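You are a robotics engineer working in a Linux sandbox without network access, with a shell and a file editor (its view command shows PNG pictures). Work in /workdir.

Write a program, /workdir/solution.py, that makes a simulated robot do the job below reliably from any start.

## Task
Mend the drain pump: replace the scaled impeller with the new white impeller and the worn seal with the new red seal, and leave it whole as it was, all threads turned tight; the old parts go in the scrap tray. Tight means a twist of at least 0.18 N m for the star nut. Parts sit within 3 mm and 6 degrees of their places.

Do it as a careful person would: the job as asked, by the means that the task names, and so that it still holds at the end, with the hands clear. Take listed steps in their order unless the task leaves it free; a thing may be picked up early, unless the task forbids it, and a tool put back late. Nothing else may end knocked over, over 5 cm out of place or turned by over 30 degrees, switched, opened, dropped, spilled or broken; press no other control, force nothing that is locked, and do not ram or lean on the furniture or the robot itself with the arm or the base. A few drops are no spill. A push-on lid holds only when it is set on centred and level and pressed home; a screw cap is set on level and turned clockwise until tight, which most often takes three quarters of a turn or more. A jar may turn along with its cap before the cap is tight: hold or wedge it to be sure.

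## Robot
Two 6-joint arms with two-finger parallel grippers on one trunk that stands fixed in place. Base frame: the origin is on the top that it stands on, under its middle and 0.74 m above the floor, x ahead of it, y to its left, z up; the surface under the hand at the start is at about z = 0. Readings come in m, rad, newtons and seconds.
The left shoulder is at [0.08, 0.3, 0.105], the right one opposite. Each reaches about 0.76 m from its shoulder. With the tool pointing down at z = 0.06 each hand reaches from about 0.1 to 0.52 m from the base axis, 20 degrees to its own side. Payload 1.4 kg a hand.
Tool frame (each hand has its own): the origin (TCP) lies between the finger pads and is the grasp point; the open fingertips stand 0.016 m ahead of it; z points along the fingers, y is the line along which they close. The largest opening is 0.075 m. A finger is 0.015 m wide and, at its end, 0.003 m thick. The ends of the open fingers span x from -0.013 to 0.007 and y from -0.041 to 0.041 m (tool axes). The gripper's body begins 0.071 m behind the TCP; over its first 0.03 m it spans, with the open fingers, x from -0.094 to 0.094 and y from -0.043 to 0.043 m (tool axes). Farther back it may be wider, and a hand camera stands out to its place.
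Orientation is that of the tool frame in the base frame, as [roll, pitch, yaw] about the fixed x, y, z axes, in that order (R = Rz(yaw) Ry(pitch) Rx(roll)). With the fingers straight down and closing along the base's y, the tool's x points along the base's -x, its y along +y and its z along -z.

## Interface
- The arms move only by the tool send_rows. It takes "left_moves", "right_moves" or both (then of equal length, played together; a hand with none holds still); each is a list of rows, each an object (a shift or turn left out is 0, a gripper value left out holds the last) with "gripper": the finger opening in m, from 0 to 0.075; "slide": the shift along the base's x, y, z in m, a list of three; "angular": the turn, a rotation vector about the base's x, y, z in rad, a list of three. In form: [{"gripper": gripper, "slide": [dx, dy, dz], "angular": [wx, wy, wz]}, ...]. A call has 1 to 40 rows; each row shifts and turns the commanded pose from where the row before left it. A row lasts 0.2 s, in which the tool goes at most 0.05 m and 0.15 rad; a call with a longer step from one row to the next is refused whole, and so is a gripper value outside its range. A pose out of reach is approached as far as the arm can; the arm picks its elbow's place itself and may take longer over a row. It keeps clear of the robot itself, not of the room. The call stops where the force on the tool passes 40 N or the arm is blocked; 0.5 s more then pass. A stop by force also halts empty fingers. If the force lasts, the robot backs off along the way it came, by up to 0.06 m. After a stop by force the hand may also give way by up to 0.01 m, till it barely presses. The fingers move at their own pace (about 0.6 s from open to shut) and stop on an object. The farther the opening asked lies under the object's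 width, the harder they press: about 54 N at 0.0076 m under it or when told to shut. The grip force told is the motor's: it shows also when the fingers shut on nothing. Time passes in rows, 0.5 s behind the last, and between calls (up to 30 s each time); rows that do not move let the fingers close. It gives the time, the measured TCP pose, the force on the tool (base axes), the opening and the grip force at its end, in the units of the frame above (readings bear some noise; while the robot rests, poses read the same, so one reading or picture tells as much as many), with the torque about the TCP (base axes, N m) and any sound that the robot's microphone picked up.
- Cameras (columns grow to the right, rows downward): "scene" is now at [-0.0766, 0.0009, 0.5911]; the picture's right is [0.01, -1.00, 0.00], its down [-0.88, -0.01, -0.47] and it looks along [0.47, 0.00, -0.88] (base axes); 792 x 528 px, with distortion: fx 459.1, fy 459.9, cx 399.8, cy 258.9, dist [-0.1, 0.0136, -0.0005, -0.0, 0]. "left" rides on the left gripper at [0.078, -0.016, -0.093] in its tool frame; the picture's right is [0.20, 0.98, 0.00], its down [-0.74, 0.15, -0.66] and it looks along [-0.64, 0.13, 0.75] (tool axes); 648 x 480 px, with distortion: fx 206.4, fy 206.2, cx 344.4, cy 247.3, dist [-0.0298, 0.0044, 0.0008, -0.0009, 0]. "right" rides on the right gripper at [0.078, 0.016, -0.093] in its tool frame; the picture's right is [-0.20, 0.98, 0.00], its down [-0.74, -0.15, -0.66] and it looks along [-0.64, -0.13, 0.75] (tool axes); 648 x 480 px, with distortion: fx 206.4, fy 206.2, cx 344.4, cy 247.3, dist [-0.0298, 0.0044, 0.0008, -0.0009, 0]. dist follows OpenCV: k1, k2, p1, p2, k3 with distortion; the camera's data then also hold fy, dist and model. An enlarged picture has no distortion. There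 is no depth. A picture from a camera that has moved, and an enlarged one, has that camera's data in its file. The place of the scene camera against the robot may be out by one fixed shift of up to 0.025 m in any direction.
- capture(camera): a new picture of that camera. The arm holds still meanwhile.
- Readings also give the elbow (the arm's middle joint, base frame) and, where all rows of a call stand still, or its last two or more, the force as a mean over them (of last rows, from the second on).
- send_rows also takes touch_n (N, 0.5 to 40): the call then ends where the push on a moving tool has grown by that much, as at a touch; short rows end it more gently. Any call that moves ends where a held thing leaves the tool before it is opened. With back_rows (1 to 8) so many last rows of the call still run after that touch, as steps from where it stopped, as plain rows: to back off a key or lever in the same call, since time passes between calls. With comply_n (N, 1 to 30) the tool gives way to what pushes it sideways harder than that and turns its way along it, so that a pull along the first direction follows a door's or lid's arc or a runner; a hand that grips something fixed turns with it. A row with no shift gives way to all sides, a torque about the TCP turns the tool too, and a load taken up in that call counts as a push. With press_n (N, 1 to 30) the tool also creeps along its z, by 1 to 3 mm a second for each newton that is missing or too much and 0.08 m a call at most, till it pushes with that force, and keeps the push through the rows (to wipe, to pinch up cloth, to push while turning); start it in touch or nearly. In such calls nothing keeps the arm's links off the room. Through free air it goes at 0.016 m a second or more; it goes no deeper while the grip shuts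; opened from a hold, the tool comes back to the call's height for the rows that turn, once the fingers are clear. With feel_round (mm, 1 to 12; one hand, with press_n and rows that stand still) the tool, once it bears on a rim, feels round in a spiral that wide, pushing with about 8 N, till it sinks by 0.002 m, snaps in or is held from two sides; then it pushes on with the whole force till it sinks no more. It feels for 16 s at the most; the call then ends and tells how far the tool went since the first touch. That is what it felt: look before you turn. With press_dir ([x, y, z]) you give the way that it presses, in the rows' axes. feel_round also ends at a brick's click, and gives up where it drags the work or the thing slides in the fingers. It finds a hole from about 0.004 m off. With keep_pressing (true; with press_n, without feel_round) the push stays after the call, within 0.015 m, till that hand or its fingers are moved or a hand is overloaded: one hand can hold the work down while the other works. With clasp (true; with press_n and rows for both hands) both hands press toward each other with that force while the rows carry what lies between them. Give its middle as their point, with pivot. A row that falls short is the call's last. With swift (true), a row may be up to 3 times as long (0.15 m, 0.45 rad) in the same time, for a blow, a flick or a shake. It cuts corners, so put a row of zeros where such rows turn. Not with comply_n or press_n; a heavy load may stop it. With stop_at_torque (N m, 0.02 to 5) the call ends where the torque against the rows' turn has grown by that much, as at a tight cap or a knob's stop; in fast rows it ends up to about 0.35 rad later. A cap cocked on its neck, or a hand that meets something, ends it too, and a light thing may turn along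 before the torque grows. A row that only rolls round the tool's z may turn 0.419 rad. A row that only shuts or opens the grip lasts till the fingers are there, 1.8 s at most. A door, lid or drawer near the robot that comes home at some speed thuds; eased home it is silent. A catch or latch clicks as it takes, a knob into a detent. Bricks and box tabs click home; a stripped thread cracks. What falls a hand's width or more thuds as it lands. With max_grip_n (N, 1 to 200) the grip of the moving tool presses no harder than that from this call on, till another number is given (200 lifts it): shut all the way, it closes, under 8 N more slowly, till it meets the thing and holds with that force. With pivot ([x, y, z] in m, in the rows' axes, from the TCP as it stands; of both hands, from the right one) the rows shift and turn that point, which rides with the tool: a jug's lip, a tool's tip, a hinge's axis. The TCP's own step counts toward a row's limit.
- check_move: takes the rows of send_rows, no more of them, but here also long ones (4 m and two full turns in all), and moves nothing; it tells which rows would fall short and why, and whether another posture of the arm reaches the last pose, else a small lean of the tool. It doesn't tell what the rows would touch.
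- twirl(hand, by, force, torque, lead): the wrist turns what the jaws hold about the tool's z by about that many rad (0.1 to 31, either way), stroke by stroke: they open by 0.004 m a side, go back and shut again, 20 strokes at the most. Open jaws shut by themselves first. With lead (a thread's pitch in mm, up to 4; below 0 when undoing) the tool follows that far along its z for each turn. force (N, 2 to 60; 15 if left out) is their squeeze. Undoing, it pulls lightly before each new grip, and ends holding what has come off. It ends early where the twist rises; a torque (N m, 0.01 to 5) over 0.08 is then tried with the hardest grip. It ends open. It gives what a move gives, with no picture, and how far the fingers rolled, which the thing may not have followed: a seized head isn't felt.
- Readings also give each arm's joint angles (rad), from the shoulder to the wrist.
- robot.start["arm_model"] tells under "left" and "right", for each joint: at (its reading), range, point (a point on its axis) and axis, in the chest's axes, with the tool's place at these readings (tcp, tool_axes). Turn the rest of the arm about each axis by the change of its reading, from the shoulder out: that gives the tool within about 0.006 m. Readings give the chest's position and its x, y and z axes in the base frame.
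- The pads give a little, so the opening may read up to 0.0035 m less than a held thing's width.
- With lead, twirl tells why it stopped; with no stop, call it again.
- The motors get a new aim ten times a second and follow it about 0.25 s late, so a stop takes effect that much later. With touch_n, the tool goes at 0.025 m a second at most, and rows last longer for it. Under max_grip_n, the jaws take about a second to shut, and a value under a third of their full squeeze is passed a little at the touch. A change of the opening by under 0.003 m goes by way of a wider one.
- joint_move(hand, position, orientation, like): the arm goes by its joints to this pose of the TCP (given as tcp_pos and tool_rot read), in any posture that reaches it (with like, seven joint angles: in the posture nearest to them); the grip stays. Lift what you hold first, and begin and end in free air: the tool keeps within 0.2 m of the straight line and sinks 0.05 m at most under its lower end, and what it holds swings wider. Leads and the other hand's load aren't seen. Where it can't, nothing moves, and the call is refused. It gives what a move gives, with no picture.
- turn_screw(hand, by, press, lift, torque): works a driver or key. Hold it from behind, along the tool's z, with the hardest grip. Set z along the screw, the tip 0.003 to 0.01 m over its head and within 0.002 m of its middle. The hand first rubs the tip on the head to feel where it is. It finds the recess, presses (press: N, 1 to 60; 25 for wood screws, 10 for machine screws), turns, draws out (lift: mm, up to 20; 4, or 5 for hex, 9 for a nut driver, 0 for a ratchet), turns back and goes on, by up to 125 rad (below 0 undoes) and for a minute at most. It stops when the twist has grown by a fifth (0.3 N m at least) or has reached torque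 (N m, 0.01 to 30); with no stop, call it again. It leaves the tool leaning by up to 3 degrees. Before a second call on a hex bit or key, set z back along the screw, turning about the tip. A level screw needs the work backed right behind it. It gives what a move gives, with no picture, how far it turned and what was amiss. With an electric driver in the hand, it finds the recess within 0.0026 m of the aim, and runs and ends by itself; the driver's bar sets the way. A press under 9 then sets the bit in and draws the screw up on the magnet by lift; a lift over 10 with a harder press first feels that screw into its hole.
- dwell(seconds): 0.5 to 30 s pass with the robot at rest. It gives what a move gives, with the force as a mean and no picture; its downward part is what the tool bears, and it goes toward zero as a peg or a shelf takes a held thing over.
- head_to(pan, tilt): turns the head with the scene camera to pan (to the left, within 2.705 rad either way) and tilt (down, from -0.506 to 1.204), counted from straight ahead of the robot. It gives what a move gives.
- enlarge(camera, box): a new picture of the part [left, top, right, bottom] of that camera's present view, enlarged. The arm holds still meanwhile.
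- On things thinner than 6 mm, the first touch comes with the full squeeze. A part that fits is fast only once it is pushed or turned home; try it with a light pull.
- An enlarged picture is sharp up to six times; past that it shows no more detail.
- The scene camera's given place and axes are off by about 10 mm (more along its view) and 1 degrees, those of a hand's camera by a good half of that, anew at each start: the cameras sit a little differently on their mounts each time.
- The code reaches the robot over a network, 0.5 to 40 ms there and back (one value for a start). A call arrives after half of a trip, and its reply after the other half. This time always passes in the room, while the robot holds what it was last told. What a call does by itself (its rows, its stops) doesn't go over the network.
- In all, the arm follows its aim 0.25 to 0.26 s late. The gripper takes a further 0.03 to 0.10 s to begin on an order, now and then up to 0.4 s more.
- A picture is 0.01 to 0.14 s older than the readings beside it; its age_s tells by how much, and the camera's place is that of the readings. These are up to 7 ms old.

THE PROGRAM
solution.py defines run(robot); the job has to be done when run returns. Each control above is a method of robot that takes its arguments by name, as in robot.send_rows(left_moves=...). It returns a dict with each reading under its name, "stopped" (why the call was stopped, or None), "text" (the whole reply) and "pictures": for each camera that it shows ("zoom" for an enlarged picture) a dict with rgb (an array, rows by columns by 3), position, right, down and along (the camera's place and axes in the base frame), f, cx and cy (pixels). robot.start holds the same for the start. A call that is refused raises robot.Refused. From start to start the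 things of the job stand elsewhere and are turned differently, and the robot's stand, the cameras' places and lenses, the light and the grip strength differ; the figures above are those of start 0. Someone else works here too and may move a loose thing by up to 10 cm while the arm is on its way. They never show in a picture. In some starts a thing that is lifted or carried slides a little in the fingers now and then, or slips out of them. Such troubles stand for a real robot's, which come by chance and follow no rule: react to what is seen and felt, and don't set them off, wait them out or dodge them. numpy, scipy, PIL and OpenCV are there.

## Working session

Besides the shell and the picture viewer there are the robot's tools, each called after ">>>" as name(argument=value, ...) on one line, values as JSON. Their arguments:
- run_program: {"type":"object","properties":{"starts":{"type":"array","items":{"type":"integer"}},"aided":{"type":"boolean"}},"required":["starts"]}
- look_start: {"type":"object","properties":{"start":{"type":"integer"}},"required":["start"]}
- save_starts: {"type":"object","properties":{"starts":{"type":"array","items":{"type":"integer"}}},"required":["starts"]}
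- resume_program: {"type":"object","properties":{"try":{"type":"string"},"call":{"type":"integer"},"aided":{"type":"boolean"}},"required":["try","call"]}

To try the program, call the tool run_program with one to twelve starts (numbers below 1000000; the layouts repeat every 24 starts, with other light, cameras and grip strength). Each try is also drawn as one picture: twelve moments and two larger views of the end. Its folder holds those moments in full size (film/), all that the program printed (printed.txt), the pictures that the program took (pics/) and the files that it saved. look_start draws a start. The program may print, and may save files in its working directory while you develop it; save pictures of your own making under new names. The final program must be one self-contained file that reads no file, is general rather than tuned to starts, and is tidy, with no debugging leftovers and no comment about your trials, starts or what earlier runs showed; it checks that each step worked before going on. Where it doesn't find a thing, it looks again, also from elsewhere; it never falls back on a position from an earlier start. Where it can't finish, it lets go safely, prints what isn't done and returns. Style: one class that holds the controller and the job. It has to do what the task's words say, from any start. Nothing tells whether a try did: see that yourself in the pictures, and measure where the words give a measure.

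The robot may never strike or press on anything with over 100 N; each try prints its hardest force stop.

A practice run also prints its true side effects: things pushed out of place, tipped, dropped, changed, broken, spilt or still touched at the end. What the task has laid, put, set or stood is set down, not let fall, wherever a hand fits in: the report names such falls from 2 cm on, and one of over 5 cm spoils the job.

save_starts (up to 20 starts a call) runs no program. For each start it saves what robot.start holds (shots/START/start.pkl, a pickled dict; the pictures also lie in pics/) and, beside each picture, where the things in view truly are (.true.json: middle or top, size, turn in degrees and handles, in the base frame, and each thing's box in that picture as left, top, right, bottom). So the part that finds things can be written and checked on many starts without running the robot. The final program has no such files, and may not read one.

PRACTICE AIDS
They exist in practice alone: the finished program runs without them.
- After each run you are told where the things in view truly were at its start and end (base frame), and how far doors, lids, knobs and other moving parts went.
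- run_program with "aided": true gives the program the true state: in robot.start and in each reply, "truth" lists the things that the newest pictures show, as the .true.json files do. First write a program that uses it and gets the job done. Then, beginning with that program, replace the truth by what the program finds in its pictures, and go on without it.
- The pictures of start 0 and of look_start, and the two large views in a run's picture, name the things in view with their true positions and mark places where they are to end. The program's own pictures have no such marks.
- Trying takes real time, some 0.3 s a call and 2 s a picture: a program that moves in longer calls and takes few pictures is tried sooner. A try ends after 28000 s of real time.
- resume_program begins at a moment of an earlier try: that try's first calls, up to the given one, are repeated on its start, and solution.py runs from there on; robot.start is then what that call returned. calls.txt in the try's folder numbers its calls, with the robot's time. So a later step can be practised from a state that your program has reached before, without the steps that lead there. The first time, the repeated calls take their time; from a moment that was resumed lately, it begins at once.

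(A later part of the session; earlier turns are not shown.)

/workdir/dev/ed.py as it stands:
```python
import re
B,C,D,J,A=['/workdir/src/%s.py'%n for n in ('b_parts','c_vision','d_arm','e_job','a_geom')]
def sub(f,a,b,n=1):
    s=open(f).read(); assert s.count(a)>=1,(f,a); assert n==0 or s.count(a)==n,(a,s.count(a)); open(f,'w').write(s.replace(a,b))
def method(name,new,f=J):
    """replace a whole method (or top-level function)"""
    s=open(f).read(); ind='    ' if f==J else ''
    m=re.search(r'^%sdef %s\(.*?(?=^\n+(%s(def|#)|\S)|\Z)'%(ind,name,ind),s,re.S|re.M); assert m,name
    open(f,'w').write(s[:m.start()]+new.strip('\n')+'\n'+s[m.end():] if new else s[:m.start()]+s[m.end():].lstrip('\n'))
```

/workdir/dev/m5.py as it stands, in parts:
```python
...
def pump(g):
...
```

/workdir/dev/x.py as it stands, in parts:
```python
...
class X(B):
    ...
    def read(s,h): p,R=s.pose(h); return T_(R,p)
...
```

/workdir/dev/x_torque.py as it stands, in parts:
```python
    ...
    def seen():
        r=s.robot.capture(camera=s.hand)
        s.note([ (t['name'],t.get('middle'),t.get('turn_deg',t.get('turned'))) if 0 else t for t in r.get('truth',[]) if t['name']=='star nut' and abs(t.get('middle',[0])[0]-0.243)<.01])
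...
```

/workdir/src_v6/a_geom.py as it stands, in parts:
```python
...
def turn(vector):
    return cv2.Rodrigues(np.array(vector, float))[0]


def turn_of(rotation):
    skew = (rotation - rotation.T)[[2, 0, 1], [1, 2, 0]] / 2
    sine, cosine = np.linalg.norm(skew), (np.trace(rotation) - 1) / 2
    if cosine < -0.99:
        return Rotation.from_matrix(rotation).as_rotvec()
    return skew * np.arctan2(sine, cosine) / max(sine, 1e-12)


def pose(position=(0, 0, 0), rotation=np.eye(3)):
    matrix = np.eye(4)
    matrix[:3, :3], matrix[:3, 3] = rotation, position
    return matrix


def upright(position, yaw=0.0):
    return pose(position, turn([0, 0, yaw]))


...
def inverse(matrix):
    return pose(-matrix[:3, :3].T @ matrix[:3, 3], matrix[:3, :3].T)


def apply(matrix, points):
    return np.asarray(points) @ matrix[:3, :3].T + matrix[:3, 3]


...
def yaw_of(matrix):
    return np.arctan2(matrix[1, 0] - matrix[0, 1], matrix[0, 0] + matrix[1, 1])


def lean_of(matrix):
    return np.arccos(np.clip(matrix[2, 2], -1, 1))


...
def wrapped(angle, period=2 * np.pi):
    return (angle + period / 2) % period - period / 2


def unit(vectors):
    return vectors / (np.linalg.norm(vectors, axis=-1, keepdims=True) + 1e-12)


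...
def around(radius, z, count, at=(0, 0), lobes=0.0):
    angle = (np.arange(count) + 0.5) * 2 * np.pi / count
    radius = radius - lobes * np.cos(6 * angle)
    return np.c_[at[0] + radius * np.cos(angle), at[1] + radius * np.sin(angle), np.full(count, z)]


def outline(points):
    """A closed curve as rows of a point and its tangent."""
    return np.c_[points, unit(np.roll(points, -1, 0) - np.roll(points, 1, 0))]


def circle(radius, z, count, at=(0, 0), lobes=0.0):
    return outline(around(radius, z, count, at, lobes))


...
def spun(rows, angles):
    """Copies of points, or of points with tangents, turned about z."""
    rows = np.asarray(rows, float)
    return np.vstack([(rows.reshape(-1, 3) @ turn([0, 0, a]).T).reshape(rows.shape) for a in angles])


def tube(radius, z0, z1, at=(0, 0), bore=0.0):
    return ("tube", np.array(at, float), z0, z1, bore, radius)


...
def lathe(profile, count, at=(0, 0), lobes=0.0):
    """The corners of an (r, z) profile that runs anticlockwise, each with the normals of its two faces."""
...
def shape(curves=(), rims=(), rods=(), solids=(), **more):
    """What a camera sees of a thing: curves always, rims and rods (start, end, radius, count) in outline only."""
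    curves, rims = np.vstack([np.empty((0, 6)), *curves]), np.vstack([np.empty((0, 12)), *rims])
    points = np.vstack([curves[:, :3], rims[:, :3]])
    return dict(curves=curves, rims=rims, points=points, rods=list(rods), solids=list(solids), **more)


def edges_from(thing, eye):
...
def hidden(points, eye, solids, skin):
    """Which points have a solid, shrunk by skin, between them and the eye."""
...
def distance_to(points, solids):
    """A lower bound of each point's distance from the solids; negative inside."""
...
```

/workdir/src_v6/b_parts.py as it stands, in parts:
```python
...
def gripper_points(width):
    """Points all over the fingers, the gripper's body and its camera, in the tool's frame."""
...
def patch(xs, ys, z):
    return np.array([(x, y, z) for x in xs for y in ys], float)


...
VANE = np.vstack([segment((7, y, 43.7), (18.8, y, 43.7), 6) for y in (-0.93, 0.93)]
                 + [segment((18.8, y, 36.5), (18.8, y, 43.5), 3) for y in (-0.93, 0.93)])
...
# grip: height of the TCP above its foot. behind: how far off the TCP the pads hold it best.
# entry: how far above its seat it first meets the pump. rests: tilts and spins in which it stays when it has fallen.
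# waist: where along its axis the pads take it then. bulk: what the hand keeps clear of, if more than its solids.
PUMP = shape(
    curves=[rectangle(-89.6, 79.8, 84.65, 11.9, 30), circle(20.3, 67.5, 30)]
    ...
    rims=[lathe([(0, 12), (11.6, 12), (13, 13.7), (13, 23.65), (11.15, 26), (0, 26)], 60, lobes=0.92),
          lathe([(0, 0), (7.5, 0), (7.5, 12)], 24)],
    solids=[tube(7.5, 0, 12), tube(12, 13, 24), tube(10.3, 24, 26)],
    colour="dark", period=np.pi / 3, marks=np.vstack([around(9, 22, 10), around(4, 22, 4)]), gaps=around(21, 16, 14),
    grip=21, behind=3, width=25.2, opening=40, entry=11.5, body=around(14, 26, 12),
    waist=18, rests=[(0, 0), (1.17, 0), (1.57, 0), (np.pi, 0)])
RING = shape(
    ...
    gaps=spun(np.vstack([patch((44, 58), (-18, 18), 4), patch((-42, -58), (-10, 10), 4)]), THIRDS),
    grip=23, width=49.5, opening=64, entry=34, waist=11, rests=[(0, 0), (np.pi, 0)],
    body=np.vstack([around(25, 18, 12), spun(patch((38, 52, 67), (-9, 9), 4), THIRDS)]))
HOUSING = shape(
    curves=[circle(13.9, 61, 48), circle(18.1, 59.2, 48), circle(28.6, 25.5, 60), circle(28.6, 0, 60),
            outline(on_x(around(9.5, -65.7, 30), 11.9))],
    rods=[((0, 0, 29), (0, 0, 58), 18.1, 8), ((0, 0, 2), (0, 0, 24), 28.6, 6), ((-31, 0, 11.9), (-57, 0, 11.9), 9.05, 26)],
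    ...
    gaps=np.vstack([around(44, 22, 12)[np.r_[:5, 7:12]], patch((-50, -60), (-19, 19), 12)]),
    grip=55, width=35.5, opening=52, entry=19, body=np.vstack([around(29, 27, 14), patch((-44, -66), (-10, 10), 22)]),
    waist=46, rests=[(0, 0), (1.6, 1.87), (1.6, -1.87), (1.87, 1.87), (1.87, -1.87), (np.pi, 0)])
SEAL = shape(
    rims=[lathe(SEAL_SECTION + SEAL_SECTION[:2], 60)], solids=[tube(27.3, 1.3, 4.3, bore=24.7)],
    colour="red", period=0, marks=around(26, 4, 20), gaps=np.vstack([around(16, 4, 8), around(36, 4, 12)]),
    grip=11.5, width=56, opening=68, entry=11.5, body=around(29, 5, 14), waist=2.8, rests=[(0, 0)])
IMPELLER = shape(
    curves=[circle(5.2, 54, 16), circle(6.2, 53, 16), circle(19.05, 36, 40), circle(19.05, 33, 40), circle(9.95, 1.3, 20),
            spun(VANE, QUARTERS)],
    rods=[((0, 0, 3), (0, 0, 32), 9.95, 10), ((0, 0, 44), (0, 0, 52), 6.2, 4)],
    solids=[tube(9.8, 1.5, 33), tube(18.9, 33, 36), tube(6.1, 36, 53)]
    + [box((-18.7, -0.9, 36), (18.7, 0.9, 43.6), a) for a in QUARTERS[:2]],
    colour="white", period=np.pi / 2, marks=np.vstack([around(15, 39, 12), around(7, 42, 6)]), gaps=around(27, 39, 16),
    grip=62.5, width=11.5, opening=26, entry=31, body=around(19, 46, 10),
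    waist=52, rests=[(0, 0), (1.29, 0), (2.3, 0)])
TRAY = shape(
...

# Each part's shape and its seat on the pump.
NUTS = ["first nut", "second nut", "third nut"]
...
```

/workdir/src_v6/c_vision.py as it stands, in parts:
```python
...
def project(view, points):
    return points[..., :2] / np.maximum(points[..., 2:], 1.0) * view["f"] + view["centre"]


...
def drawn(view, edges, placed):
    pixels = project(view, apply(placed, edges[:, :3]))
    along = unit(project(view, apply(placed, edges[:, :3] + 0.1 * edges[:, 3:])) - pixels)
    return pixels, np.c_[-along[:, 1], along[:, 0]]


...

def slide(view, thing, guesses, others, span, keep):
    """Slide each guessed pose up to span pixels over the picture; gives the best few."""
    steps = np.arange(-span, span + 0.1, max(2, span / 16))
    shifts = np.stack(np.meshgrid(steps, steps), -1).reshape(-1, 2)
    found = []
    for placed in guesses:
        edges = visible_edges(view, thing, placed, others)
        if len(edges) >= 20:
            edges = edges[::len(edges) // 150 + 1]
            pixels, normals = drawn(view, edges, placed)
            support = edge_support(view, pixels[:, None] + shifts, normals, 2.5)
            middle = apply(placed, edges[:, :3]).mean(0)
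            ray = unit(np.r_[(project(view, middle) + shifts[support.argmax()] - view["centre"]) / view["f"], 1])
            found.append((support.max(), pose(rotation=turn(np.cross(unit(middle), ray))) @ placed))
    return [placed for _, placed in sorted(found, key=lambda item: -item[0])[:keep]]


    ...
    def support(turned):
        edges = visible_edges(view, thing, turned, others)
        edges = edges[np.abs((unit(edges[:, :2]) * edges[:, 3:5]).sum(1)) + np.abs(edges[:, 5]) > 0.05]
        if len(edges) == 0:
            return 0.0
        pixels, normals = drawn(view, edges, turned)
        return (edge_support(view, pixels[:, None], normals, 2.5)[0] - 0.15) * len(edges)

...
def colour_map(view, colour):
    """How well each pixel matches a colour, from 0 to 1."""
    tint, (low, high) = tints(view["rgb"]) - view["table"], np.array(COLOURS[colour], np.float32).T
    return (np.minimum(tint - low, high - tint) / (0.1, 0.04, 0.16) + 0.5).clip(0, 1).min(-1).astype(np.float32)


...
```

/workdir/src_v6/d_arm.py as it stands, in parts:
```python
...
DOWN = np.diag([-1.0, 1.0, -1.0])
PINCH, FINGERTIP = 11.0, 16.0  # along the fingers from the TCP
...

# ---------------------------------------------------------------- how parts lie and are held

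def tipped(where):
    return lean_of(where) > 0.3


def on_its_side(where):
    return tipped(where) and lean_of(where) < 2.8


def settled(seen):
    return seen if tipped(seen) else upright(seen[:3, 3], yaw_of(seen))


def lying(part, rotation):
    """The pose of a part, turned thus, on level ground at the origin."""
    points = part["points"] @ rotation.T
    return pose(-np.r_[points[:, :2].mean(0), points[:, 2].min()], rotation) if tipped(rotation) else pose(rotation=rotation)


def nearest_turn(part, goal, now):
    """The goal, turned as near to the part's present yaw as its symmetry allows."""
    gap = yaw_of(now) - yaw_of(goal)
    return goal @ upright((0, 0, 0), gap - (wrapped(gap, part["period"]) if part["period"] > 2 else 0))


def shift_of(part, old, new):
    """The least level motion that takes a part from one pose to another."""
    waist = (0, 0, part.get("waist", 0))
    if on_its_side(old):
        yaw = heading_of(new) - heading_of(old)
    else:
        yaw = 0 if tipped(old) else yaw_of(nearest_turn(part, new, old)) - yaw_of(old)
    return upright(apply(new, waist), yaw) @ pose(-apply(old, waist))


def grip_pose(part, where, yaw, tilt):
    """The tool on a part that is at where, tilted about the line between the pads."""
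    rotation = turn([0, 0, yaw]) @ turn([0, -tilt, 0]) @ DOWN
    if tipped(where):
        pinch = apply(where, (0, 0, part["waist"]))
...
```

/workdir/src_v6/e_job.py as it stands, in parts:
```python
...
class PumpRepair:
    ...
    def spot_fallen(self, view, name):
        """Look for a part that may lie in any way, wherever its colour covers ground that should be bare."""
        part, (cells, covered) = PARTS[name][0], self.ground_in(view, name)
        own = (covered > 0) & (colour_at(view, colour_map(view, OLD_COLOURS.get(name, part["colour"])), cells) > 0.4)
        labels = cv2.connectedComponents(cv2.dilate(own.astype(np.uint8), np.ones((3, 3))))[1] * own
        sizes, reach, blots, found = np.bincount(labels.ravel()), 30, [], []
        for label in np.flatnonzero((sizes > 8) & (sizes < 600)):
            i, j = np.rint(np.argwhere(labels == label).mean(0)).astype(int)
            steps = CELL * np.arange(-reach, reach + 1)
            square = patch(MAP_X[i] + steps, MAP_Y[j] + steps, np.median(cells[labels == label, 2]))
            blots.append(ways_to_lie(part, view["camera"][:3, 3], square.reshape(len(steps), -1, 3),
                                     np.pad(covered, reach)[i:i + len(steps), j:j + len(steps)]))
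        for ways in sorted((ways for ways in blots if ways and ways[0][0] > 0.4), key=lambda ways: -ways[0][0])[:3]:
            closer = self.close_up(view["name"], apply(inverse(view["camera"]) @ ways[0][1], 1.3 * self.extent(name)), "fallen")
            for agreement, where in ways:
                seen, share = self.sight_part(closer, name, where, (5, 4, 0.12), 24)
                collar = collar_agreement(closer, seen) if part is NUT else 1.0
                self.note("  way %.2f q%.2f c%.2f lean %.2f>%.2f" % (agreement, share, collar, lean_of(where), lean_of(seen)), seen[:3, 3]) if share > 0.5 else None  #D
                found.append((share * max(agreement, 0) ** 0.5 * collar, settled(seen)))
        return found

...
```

```bash
cd /workdir; cat > /tmp/l.py <<'E'
exec(open('/workdir/dev/fset.py').read())
C=pickle.load(open('/workdir/cps/fset.pkl','rb'))
for c in C:
    if c['pics']:
        t=c['pics'][0][2]; print(c['run'],c['n0'],c['name'],[round(x*1e3) for x in t['centre']],t['tilt'],len(c['pics']),[(p[1]['tag'][:4],) for p in c['pics']][:0],' '.join(p[1]['tag'][:3] for p in c['pics'])[:70])
    else: print(c['run'],c['n0'],c['name'],'-')
E
python3 /tmp/l.py
```

```text
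019_start40 325 white impeller [327, -195, 17] 74 12 [] spo fal spo fal fal sce fal fal spo fal pic pic
019_start40 390 white impeller [97, -54, 16] 74 11 [] spo fal fal spo fal sce fal spo fal pic pic
019_start40 497 red seal [198, -65, 3] 180 6 [] spo fal spo fal pic pic
019_start40 564 housing [503, 307, 31] 0 6 [] spo fal spo fal pic pic
019_start40 626 clamp ring [217, 527, 9] 0 6 [] spo fal spo fal pic pic
019_start40 695 first nut [268, 214, 13] 90 8 [] spo fal spo fal fal fal pic pic
019_start40 823 second nut [210, 188, 13] 0 9 [] fit par spo fal fal spo fal pic pic
019_start40 934 third nut [101, -84, 13] 90 11 [] fit par spo fal fal spo fal fal fal pic pic
020_start49 421 clamp ring [407, -419, 9] 0 6 [] spo fal spo fal pic pic
020_start52 299 scaled impeller [194, -1, 17] 74 9 [] fit par spo sce fal spo fal pic pic
021_start58 235 housing [166, 51, 92] 0 4 [] fit par pum pum
021_start58 252 housing [134, 543, 20] 113 12 [] spo sce swe fal swe swe swe fal spo fal pic pic
021_start58 366 white impeller [200, 54, 69] 65 25 [] fit par spo sce fal fal swe swe swe fal swe swe swe fal fin cal cal ca
021_start59 230 housing [290, 387, 28] 107 48 [] spo fal sce fal fal swe fal swe fal swe fal spo sce fal fal swe fal sw
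021_start59 458 red seal [192, -67, 16] 31 18 [] fit par spo sce fal swe swe fal swe swe swe swe swe swe swe swe swe sw
021_start60 65 first nut [375, -186, 13] 180 42 [] fit par spo fal sce fal fal fal swe swe fal swe fal swe swe fal swe fi
021_start60 248 third nut [249, 307, 13] 0 10 [] spo fal fal fal spo fal fal fal pic pic
021_start60 318 housing [312, 438, 20] 107 9 [] spo fal fal spo fal pic pic pum pum
021_start60 611 red seal [156, 104, 28] 150 20 [] fit par spo sce fal spo sce swe swe swe swe swe swe swe fal swe swe sw
021_start61 72 first nut [325, -121, 13] 90 12 [] spo fal spo fal sce fal fal fal spo fal pic pic
021_start61 258 clamp ring [267, -234, 9] 0 6 [] spo fal spo fal pic pic
021_start61 301 housing [167, -50, 92] 0 4 [] fit par pum pum
021_start61 373 scaled impeller [259, 82, 17] 74 10 [] spo fal spo fal pic pic spo fal pic pic
021_start62 262 worn seal [222, 439, 24] 39 7 [] spo sce swe swe cal cal cal
021_start63 65 first nut [340, -263, 13] 90 8 [] fit par spo fal spo fal pic pic
021_start63 294 scaled impeller [185, -150, 53] 0 4 [] fit par pum pum
021_start63 338 white impeller [173, -160, 69] 64 25 [] fit par spo fal sce fal swe swe fal swe swe swe swe fal fin cal cal ca
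021_start64 262 worn seal [194, 46, 63] 36 15 [] fit par spo sce swe swe swe swe fin cal cal cal swe swe swe
021_start65 256 worn seal [185, -54, 65] 20 4 [] fit par pum pum
021_start65 301 scaled impeller [200, 165, 31] 0 6 [] spo fal spo fal pic pic
021_start65 664 third nut [344, -507, 13] 180 46 [] spo fal fal spo fal fal sce fal fal fal swe fal swe swe fal fal fal sw
021_start66 58 first nut [235, 398, 13] 180 6 [] spo fal spo fal pic pic
021_start66 143 second nut [295, 434, 13] 0 6 [] spo fal spo fal pic pic
021_start66 295 worn seal [186, 464, 7] 0 18 [] spo sce swe swe swe swe swe swe fin cal cal cal swe swe swe swe swe sw
021_start67 190 clamp ring [256, 220, 14] 10 6 [] spo fal spo fal pic pic
021_start67 384 housing [348, 191, 19] 107 29 [] fit par spo fal spo fal fal pic pic spo fal fal pic pic spo fal fal pi
021_start68 303 worn seal [179, 475, 7] 0 34 [] spo fal spo sce swe swe swe swe fal spo sce swe swe swe swe fal spo sc
021_start69 63 first nut [276, 13, 13] 0 8 [] spo fal fal spo fal fal pic pic
021_start69 146 second nut [293, 298, 13] 90 6 [] spo fal sce fal fal fal
```

```bash
cd /workdir; cat > /tmp/e1.py <<'E'
exec(open('/workdir/dev/ed.py').read())
sub(B,'''# entry: how far above its seat it first meets the pump. rests: tilts and spins in which it stays when it has fallen.
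# waist: where along its axis the pads take it then. bulk: what the hand keeps clear of, if more than its solids.
''','''# holds: where the pads can take it, the usual way first, as radius, height, width there and finger opening.
# entry: how far above its seat it first meets the pump. rests: tilts in which it stays on level ground.
# body: the room it needs when set down. bulk: what the hand keeps clear of, if more than its solids.
''')
sub(B,'''          lathe([(0, 0), (7.5, 0), (7.5, 12)], 24)],
''','''          lathe([(0, 0), (7.5, 0), (7.5, 12)], 24)],
    curves=[circle(4.2, 0, 12)], rods=[((0, 0, 1), (0, 0, 11), 7.5, 6)],
''')
sub(B,'''    grip=21, behind=3, width=25.2, opening=40, entry=11.5, body=around(14, 26, 12),
    waist=18, rests=[(0, 0), (1.17, 0), (1.57, 0), (np.pi, 0)])''','''    grip=21, behind=3, holds=[(0, 18, 25.2, 40)], entry=11.5, rests=(0, 1.17, 1.57, np.pi), body=around(14, 26, 12))''')
sub(B,'''grip=23, width=49.5, opening=64, entry=34, waist=11, rests=[(0, 0), (np.pi, 0)],''','''grip=23, holds=[(0, 11, 49.5, 64)], entry=34, rests=(0, np.pi),''')
sub(B,'''circle(28.6, 25.5, 60), circle(28.6, 0, 60),
            outline(''','''circle(28.6, 25.5, 60), circle(28.6, 0, 60),
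            circle(24.6, 0, 48), outline(''')
sub(B,'''    grip=55, width=35.5, opening=52, entry=19, body=np.vstack([around(29, 27, 14), patch((-44, -66), (-10, 10), 22)]),
    waist=46, rests=[(0, 0), (1.6, 1.87), (1.6, -1.87), (1.87, 1.87), (1.87, -1.87), (np.pi, 0)])''','''    grip=55, holds=[(0, 46, 35.5, 52), (0, 13, 57, 70)], entry=19, rests=(0, 1.6, 1.87, np.pi),
    body=np.vstack([around(29, 27, 14), patch((-44, -66), (-10, 10), 22)]))''')
sub(B,'''grip=11.5, width=56, opening=68, entry=11.5, body=around(29, 5, 14), waist=2.8, rests=[(0, 0)])''','''grip=11.5, holds=[(0, 2.8, 56, 68), (26, 2.8, 4.5, 22)], entry=11.5, rests=(0,), body=around(29, 5, 14))''')
sub(B,'''circle(9.95, 1.3, 20),
            spun(VANE''','''circle(9.95, 1.3, 20),
            circle(9.95, 26.7, 20), spun(VANE''')
sub(B,'''((0, 0, 3), (0, 0, 32), 9.95, 10)''','''((0, 0, 3), (0, 0, 26.5), 9.95, 10)''')
sub(B,'''tube(9.8, 1.5, 33), tube(18.9''','''tube(9.8, 1.5, 26.7), tube(6, 26, 33), tube(18.9''')
sub(B,'''    grip=62.5, width=11.5, opening=26, entry=31, body=around(19, 46, 10),
    waist=52, rests=[(0, 0), (1.29, 0), (2.3, 0)])''','''    grip=62.5, holds=[(0, 52, 11.5, 26), (0, 14, 19.7, 46)], entry=31, rests=(0, 1.29, 2.3), body=around(19, 46, 10))''')

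method('ways_to_lie','''
def all_turns(part):
    """Rotations spread evenly over all that make a part look different."""
    steps = np.arange(80 if part is SEAL else 160)
    return [turn([0, 0, heading]) @ turn([0, tilt, 0]) @ turn([0, 0, spin])
            for tilt, heading in zip(np.arccos(1 - steps / 79.5), steps * 2.39996)
            for spin in np.arange(0, max(part["period"] - 0.2, 0.1), 0.45)]


def edge_maps(view, shrink):
    """How clear an edge a shrunken picture has near each pixel, for each of eight directions."""
    small = cv2.resize(np.sqrt(view["rgb"] + 4) * 16, None, fx=shrink, fy=shrink, interpolation=cv2.INTER_AREA)
    gx, gy = (cv2.Sobel(cv2.GaussianBlur(small, (0, 0), 0.6), cv2.CV_32F, *order) / 8 for order in ((1, 0), (0, 1)))
    maps = []
    for angle in np.arange(8) * np.pi / 8:
        c, s = float(np.cos(angle)), float(np.sin(angle))
        clean = np.maximum(np.linalg.norm(gx * c + gy * s, axis=-1) - 1.5 * np.linalg.norm(gy * c - gx * s, axis=-1), 0)
        maps.append(cv2.dilate(clean / (clean + 2), np.ones((3, 3))))
    return maps


def any_pose(view, part, colour, place, half, keep):
    """The poses, turned in any way and within half of a place, at which edges and colour agree best with a part."""
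    middle = apply(inverse(view["camera"]), place)
    at, shrink = project(view, middle), min(1, middle[2] / view["f"] / 1.1)
    maps = edge_maps(view, shrink)
    maps.append(cv2.resize(colour_map(view, colour), maps[0].shape[::-1], interpolation=cv2.INTER_AREA))
    span, pad, found = int(half * shrink * view["f"] / middle[2]), 200, []
    padded = np.pad(maps, ((0, 0), (pad, pad), (pad, pad)))
    windows = np.lib.stride_tricks.sliding_window_view(padded, (2 * span + 1,) * 2, (1, 2))[..., ::2, ::2]
    for rotation in all_turns(part):
        placed = pose(middle, rotation.T) @ pose(-centre_of(part))
        eye = inverse(placed)[:3, 3]
        edges = edges_from(part, eye)
        edges = edges[~hidden(edges[:, :3], eye, part["solids"], 0.25)]
        pixels, normals = drawn(view, edges[::len(edges) // 90 + 1], placed)
        marks, sizes = project(view, apply(placed, part["marks"])), []
        bins = np.r_[np.rint(np.arctan2(normals[:, 1], normals[:, 0]) * 8 / np.pi).astype(int) % 8, [8] * len(marks)]
        for size in (0.87, 0.93, 1, 1.07, 1.15):
            x, y = np.rint((at + (np.vstack([pixels, marks]) - at) * size) * shrink).astype(int).T + pad - span
            layers = windows[bins, y.clip(0, windows.shape[1] - 1), x.clip(0, windows.shape[2] - 1)]
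            score = layers[:len(pixels)].mean(0) * (1 + layers[len(pixels):].mean(0)) / 2
            shift = (2 * np.array(np.unravel_index(score.argmax(), score.shape))[::-1] - span) / shrink
            sizes.append((score.max(), size, shift))
        score, size, shift = max(sizes, key=lambda item: item[0])
        found.append((score, view["camera"] @ swung_to(view, middle, shift) @ pose(middle * (1 / size - 1)) @ placed))
    return sorted(found, key=lambda item: -item[0])[:keep]
'''.replace('rotation.T)','view["camera"][:3, :3].T @ rotation)'),C)
sub(C,'''            middle = apply(placed, edges[:, :3]).mean(0)
            ray = unit(np.r_[(project(view, middle) + shifts[support.argmax()] - view["centre"]) / view["f"], 1])
            found.append((support.max(), pose(rotation=turn(np.cross(unit(middle), ray))) @ placed))
''','''            middle = apply(placed, edges[:, :3]).mean(0)
            found.append((support.max(), swung_to(view, middle, shifts[support.argmax()]) @ placed))
''')
sub(C,'''def slide(view''','''def swung_to(view, point, shift):
    """The turn about the camera that shifts a point's image by so many pixels."""
    ray = unit(np.r_[(project(view, point) + shift - view["centre"]) / view["f"], 1])
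    return pose(rotation=turn(np.cross(unit(point), ray)))


def slide(view''')
sub(B,'''# Each part's shape and its seat''','''
def centre_of(part):
    return np.array([0, 0, (part["points"][:, 2].min() + part["points"][:, 2].max()) / 2])


# Each part's shape and its seat''')

s=open(D).read(); s=s[:s.index('\n\n\n# ---------------------------------------------------------------- how parts lie')].rstrip('\n')+'''


# ---------------------------------------------------------------- how parts lie and are held

def tipped(where):
    return lean_of(where) > 0.15


def settled(seen, within=0.07):
    return seen if lean_of(seen) > within else upright(seen[:3, 3], yaw_of(seen))


def lying(part, rotation):
    """The pose of a part, turned thus, on level ground at the origin."""
    points = part["points"] @ rotation.T
    return pose(-np.r_[points[:, :2].mean(0), points[:, 2].min()] * tipped(rotation), rotation)


def nearest_turn(part, goal, now):
    """The goal, turned as near to the part's present yaw as its symmetry allows."""
    gap = yaw_of(now) - yaw_of(goal)
    return goal @ upright((0, 0, 0), gap - (wrapped(gap, part["period"]) if part["period"] > 2 else 0))


def shift_of(part, old, new):
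    """The least motion that takes a part from one pose to another."""
    if tipped(old) or tipped(new):
        rotation = turn(np.cross(old[:3, 2], new[:3, 2]))
    else:
        rotation = turn([0, 0, yaw_of(nearest_turn(part, new, old)) - yaw_of(old)])
    return pose(apply(new, centre_of(part)), rotation) @ pose(-apply(old, centre_of(part)))


def usual_grip(part, where, yaw, tilt):
    """The tool on an upright part, tilted about the line between the pads."""
    height = part["grip"] - PINCH + (4.5 if part is SEAL and where[2, 3] < 14 else 7 * tilt if part is IMPELLER else 0)
    rotation = turn([0, 0, yaw]) @ turn([0, -tilt, 0]) @ DOWN
    return pose(where[:3, 3] + (0, 0, height), rotation) @ pose((part.get("behind", 0), 0, -PINCH))


def odd_grips(part, where, hold):
    """The tool poses at one hold of a part that lies anyhow, in which nothing but the pads will touch it."""
    radius, height, width, opening = hold
    shut, wide = gripper_points(width + 2), gripper_points(opening)
    lowest = apply(where, part["points"])[:, 2].min()
    for spin in np.arctan2(where[2, 0], -where[2, 1]) + np.arange(24) * np.pi / 12:
        across = np.array([np.cos(spin), np.sin(spin), 0])
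        closing = where[:3, :3] @ across
        if abs(closing[2]) > 0.45:
            continue
        level = unit(np.cross((0, 0, 1), closing))
        frame = np.column_stack([level, closing, np.cross(level, closing)])
        for side in (0, np.pi) if radius else (0,):
            for tilt in np.arange(-7, 8) * 0.105:
                rotation = frame @ turn([0, 0, side]) @ turn([0, tilt, 0])
                tool = pose(apply(where, radius * across + (0, 0, height)), rotation) @ pose((-1.5, 0, -PINCH))
                sunk = max(0, lowest + 0.5 - apply(tool, wide[wide[:, 2] > 0])[:, 2].min())
                tool = backed(tool, sunk)
                if sunk < 4 and distance_to(apply(inverse(where) @ tool, np.vstack([shut, wide])), part["solids"]).min() > 0:
                    yield tool


def backed(tool, distance):
    """The tool, drawn back as nearly upward as it can go without a finger sweeping through what lies between them."""
    return pose(distance * unit((0, 0, 1) - tool[:3, 1] * tool[2, 1])) @ tool


def hold_of(part, grasp):
    """Which of its holds the pads have on a part."""
    x, y, z = apply(inverse(grasp), (0, 0, PINCH))
    return min(part["holds"], key=lambda hold: np.hypot(np.hypot(x, y) - hold[0], z - hold[1]))


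def footing(part, grasp):
    """The ground under a held part, in the tool's frame, with the part as upright as the hand's bulk allows."""
    excess = lean_of(grasp @ pose(rotation=DOWN)) - 0.62 - hold_of(part, grasp)[1] / 125
    if excess < 0:
        return grasp
    tilt = max(excess, min((rest for rest in part["rests"] if rest > excess - 0.2), default=excess))
    return grasp @ inverse(lying(part, turn(-tilt * unit(np.cross((0, 0, 1), -grasp[2, :3])))))
'''
open(D,'w').write(s)
E
python3 /tmp/e1.py; grep -n 'opening"\]\|"width"\]\|on_its_side\|grip_pose\|fallen\|dropped\|waist' src/e_job.py; cat dev/u2.py | head -30
```

```text
36:        self.held = self.grasp = self.dropped = None
37:        self.fallen = set()
96:            if "left the tool" in str(short) or self.held and self.width() < PARTS[self.held][0]["width"] - 7:
99:                    self.fallen.add(self.held)
100:                    self.dropped, self.held = self.held, None
129:        if abs(self.width() - PARTS[name][0]["width"]) > 3:
382:        seen, share = self.sight_part(view, name, self.where[name], (5, 4, 0.1 if name in self.fallen else 0.015), 24)
395:        levels = () if name in self.fallen else (SPARE_BLOCK_HEIGHT, 0.0) if name == "red seal" else (0.0,)
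404:            found += self.spot_fallen(view, name)
437:    def spot_fallen(self, view, name):
450:            closer = self.close_up(view["name"], apply(inverse(view["camera"]) @ ways[0][1], 1.3 * self.extent(name)), "fallen")
506:                    if merit > max(sure[name], 0.4 if name in self.fallen else 0.3):
564:        gripper = gripper_points(PARTS[name][0]["opening"])
594:        if on_its_side(where):
597:        return [(tilt, grip_pose(part, where, yaw, tilt)) for tilt in tilts for yaw in yaws]
601:        A part that has fallen over and is to be fitted is taken such that it can be stood up."""
667:        if self.dropped == name:
668:            self.find_dropped(name)
677:        """Take a part the right way up; one that has fallen over is first stood on its foot."""
687:        self.travel(raised(tool, 30), PARTS[name][0]["opening"])
716:    def find_dropped(self, name):
717:        """Find a part that has slipped from the fingers: it may have fallen into its seat, or anywhere round about."""
722:            self.note("fallen on seat", share, self.off_seat(name, seen), self.true(name))  #D
724:                self.where[name], self.dropped = seen, None
727:        self.dropped = None
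733:            self.travel(raised(tool, 70), part["opening"])
765:        self.release(part["opening"])
884:        self.release(part["opening"])
930:        self.travel(self.on_stud(name, 30, EASY_ROLL), NUT["opening"])
967:        if name in self.fitted and self.dropped != name:
997:        self.release(NUT["opening"])
1005:        if name in self.fitted or self.dropped == name:
import json,glob,pickle,os,sys,time
from PIL import Image
for f in sorted(glob.glob('/workdir/src/[a-d]_*.py')): exec(compile(open(f).read(),f,'exec'))
np.set_printoptions(suppress=True,precision=2,linewidth=170)
def loadpic(f):
    p=json.load(open(f[:-4]+'.json')); p['rgb']=np.array(Image.open(f).convert('RGB')); return p
def loadrun(d,*tags):
    d='/workdir/runs/'+d if not d.startswith('/') else d
    L=pickle.load(open(d+'/log.pkl','rb')); fs=[f for f in sorted(glob.glob(d+'/pics/*.png')) if not os.path.basename(f).startswith('000')]
    out=[]
    for l,f in zip([l for l in L if l['pics']],fs):
        l['file']=f; l['n']=int(os.path.basename(f).split('_')[0])
        if not tags or l['tag'] in tags or l['n'] in tags: out.append(l)
    return out
def mm(T): T=T.copy(); T[:3,3]*=1e3; return T
def toolT(l,h): s=l['state']; return pose(np.array(s[h+'_tcp_pos'])*1e3,Rotation.from_euler('xyz',s[h+'_tool_rot']).as_matrix())
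def draw(v,items,sc=1,gam=.75):
    im=cv2.resize((255*(v['rgb']/255)**gam).astype(np.uint8),None,fx=sc,fy=sc,interpolation=cv2.INTER_CUBIC if sc>1 else cv2.INTER_AREA)
    for it in items:
        e=visible_edges(v,it[0],it[1],it[2] if len(it)>2 else ())
        if not len(e): continue
        uv,n=drawn(v,e,it[1]); off,w=nearest_edges(v,uv,n,2)
        for p,o,ww in zip(uv,off,w):
            cv2.circle(im,tuple(np.round(((p+.5)*sc-.5)*16).astype(int)),14,(0,255,0) if ww>0 and abs(o)<1.2 else (255,0,0),-1,cv2.LINE_AA,4)
    return im
def sheet(ims,cols,out='/workdir/v/a.png'):
    h=max(i.shape[0] for i in ims);w=max(i.shape[1] for i in ims)
    W=np.zeros((h*((len(ims)+cols-1)//cols),w*cols,3),np.uint8)
    for k,i in enumerate(ims): W[k//cols*h:k//cols*h+i.shape[0],k%cols*w:k%cols*w+i.shape[1]]=i
    Image.fromarray(W).save(out)
```

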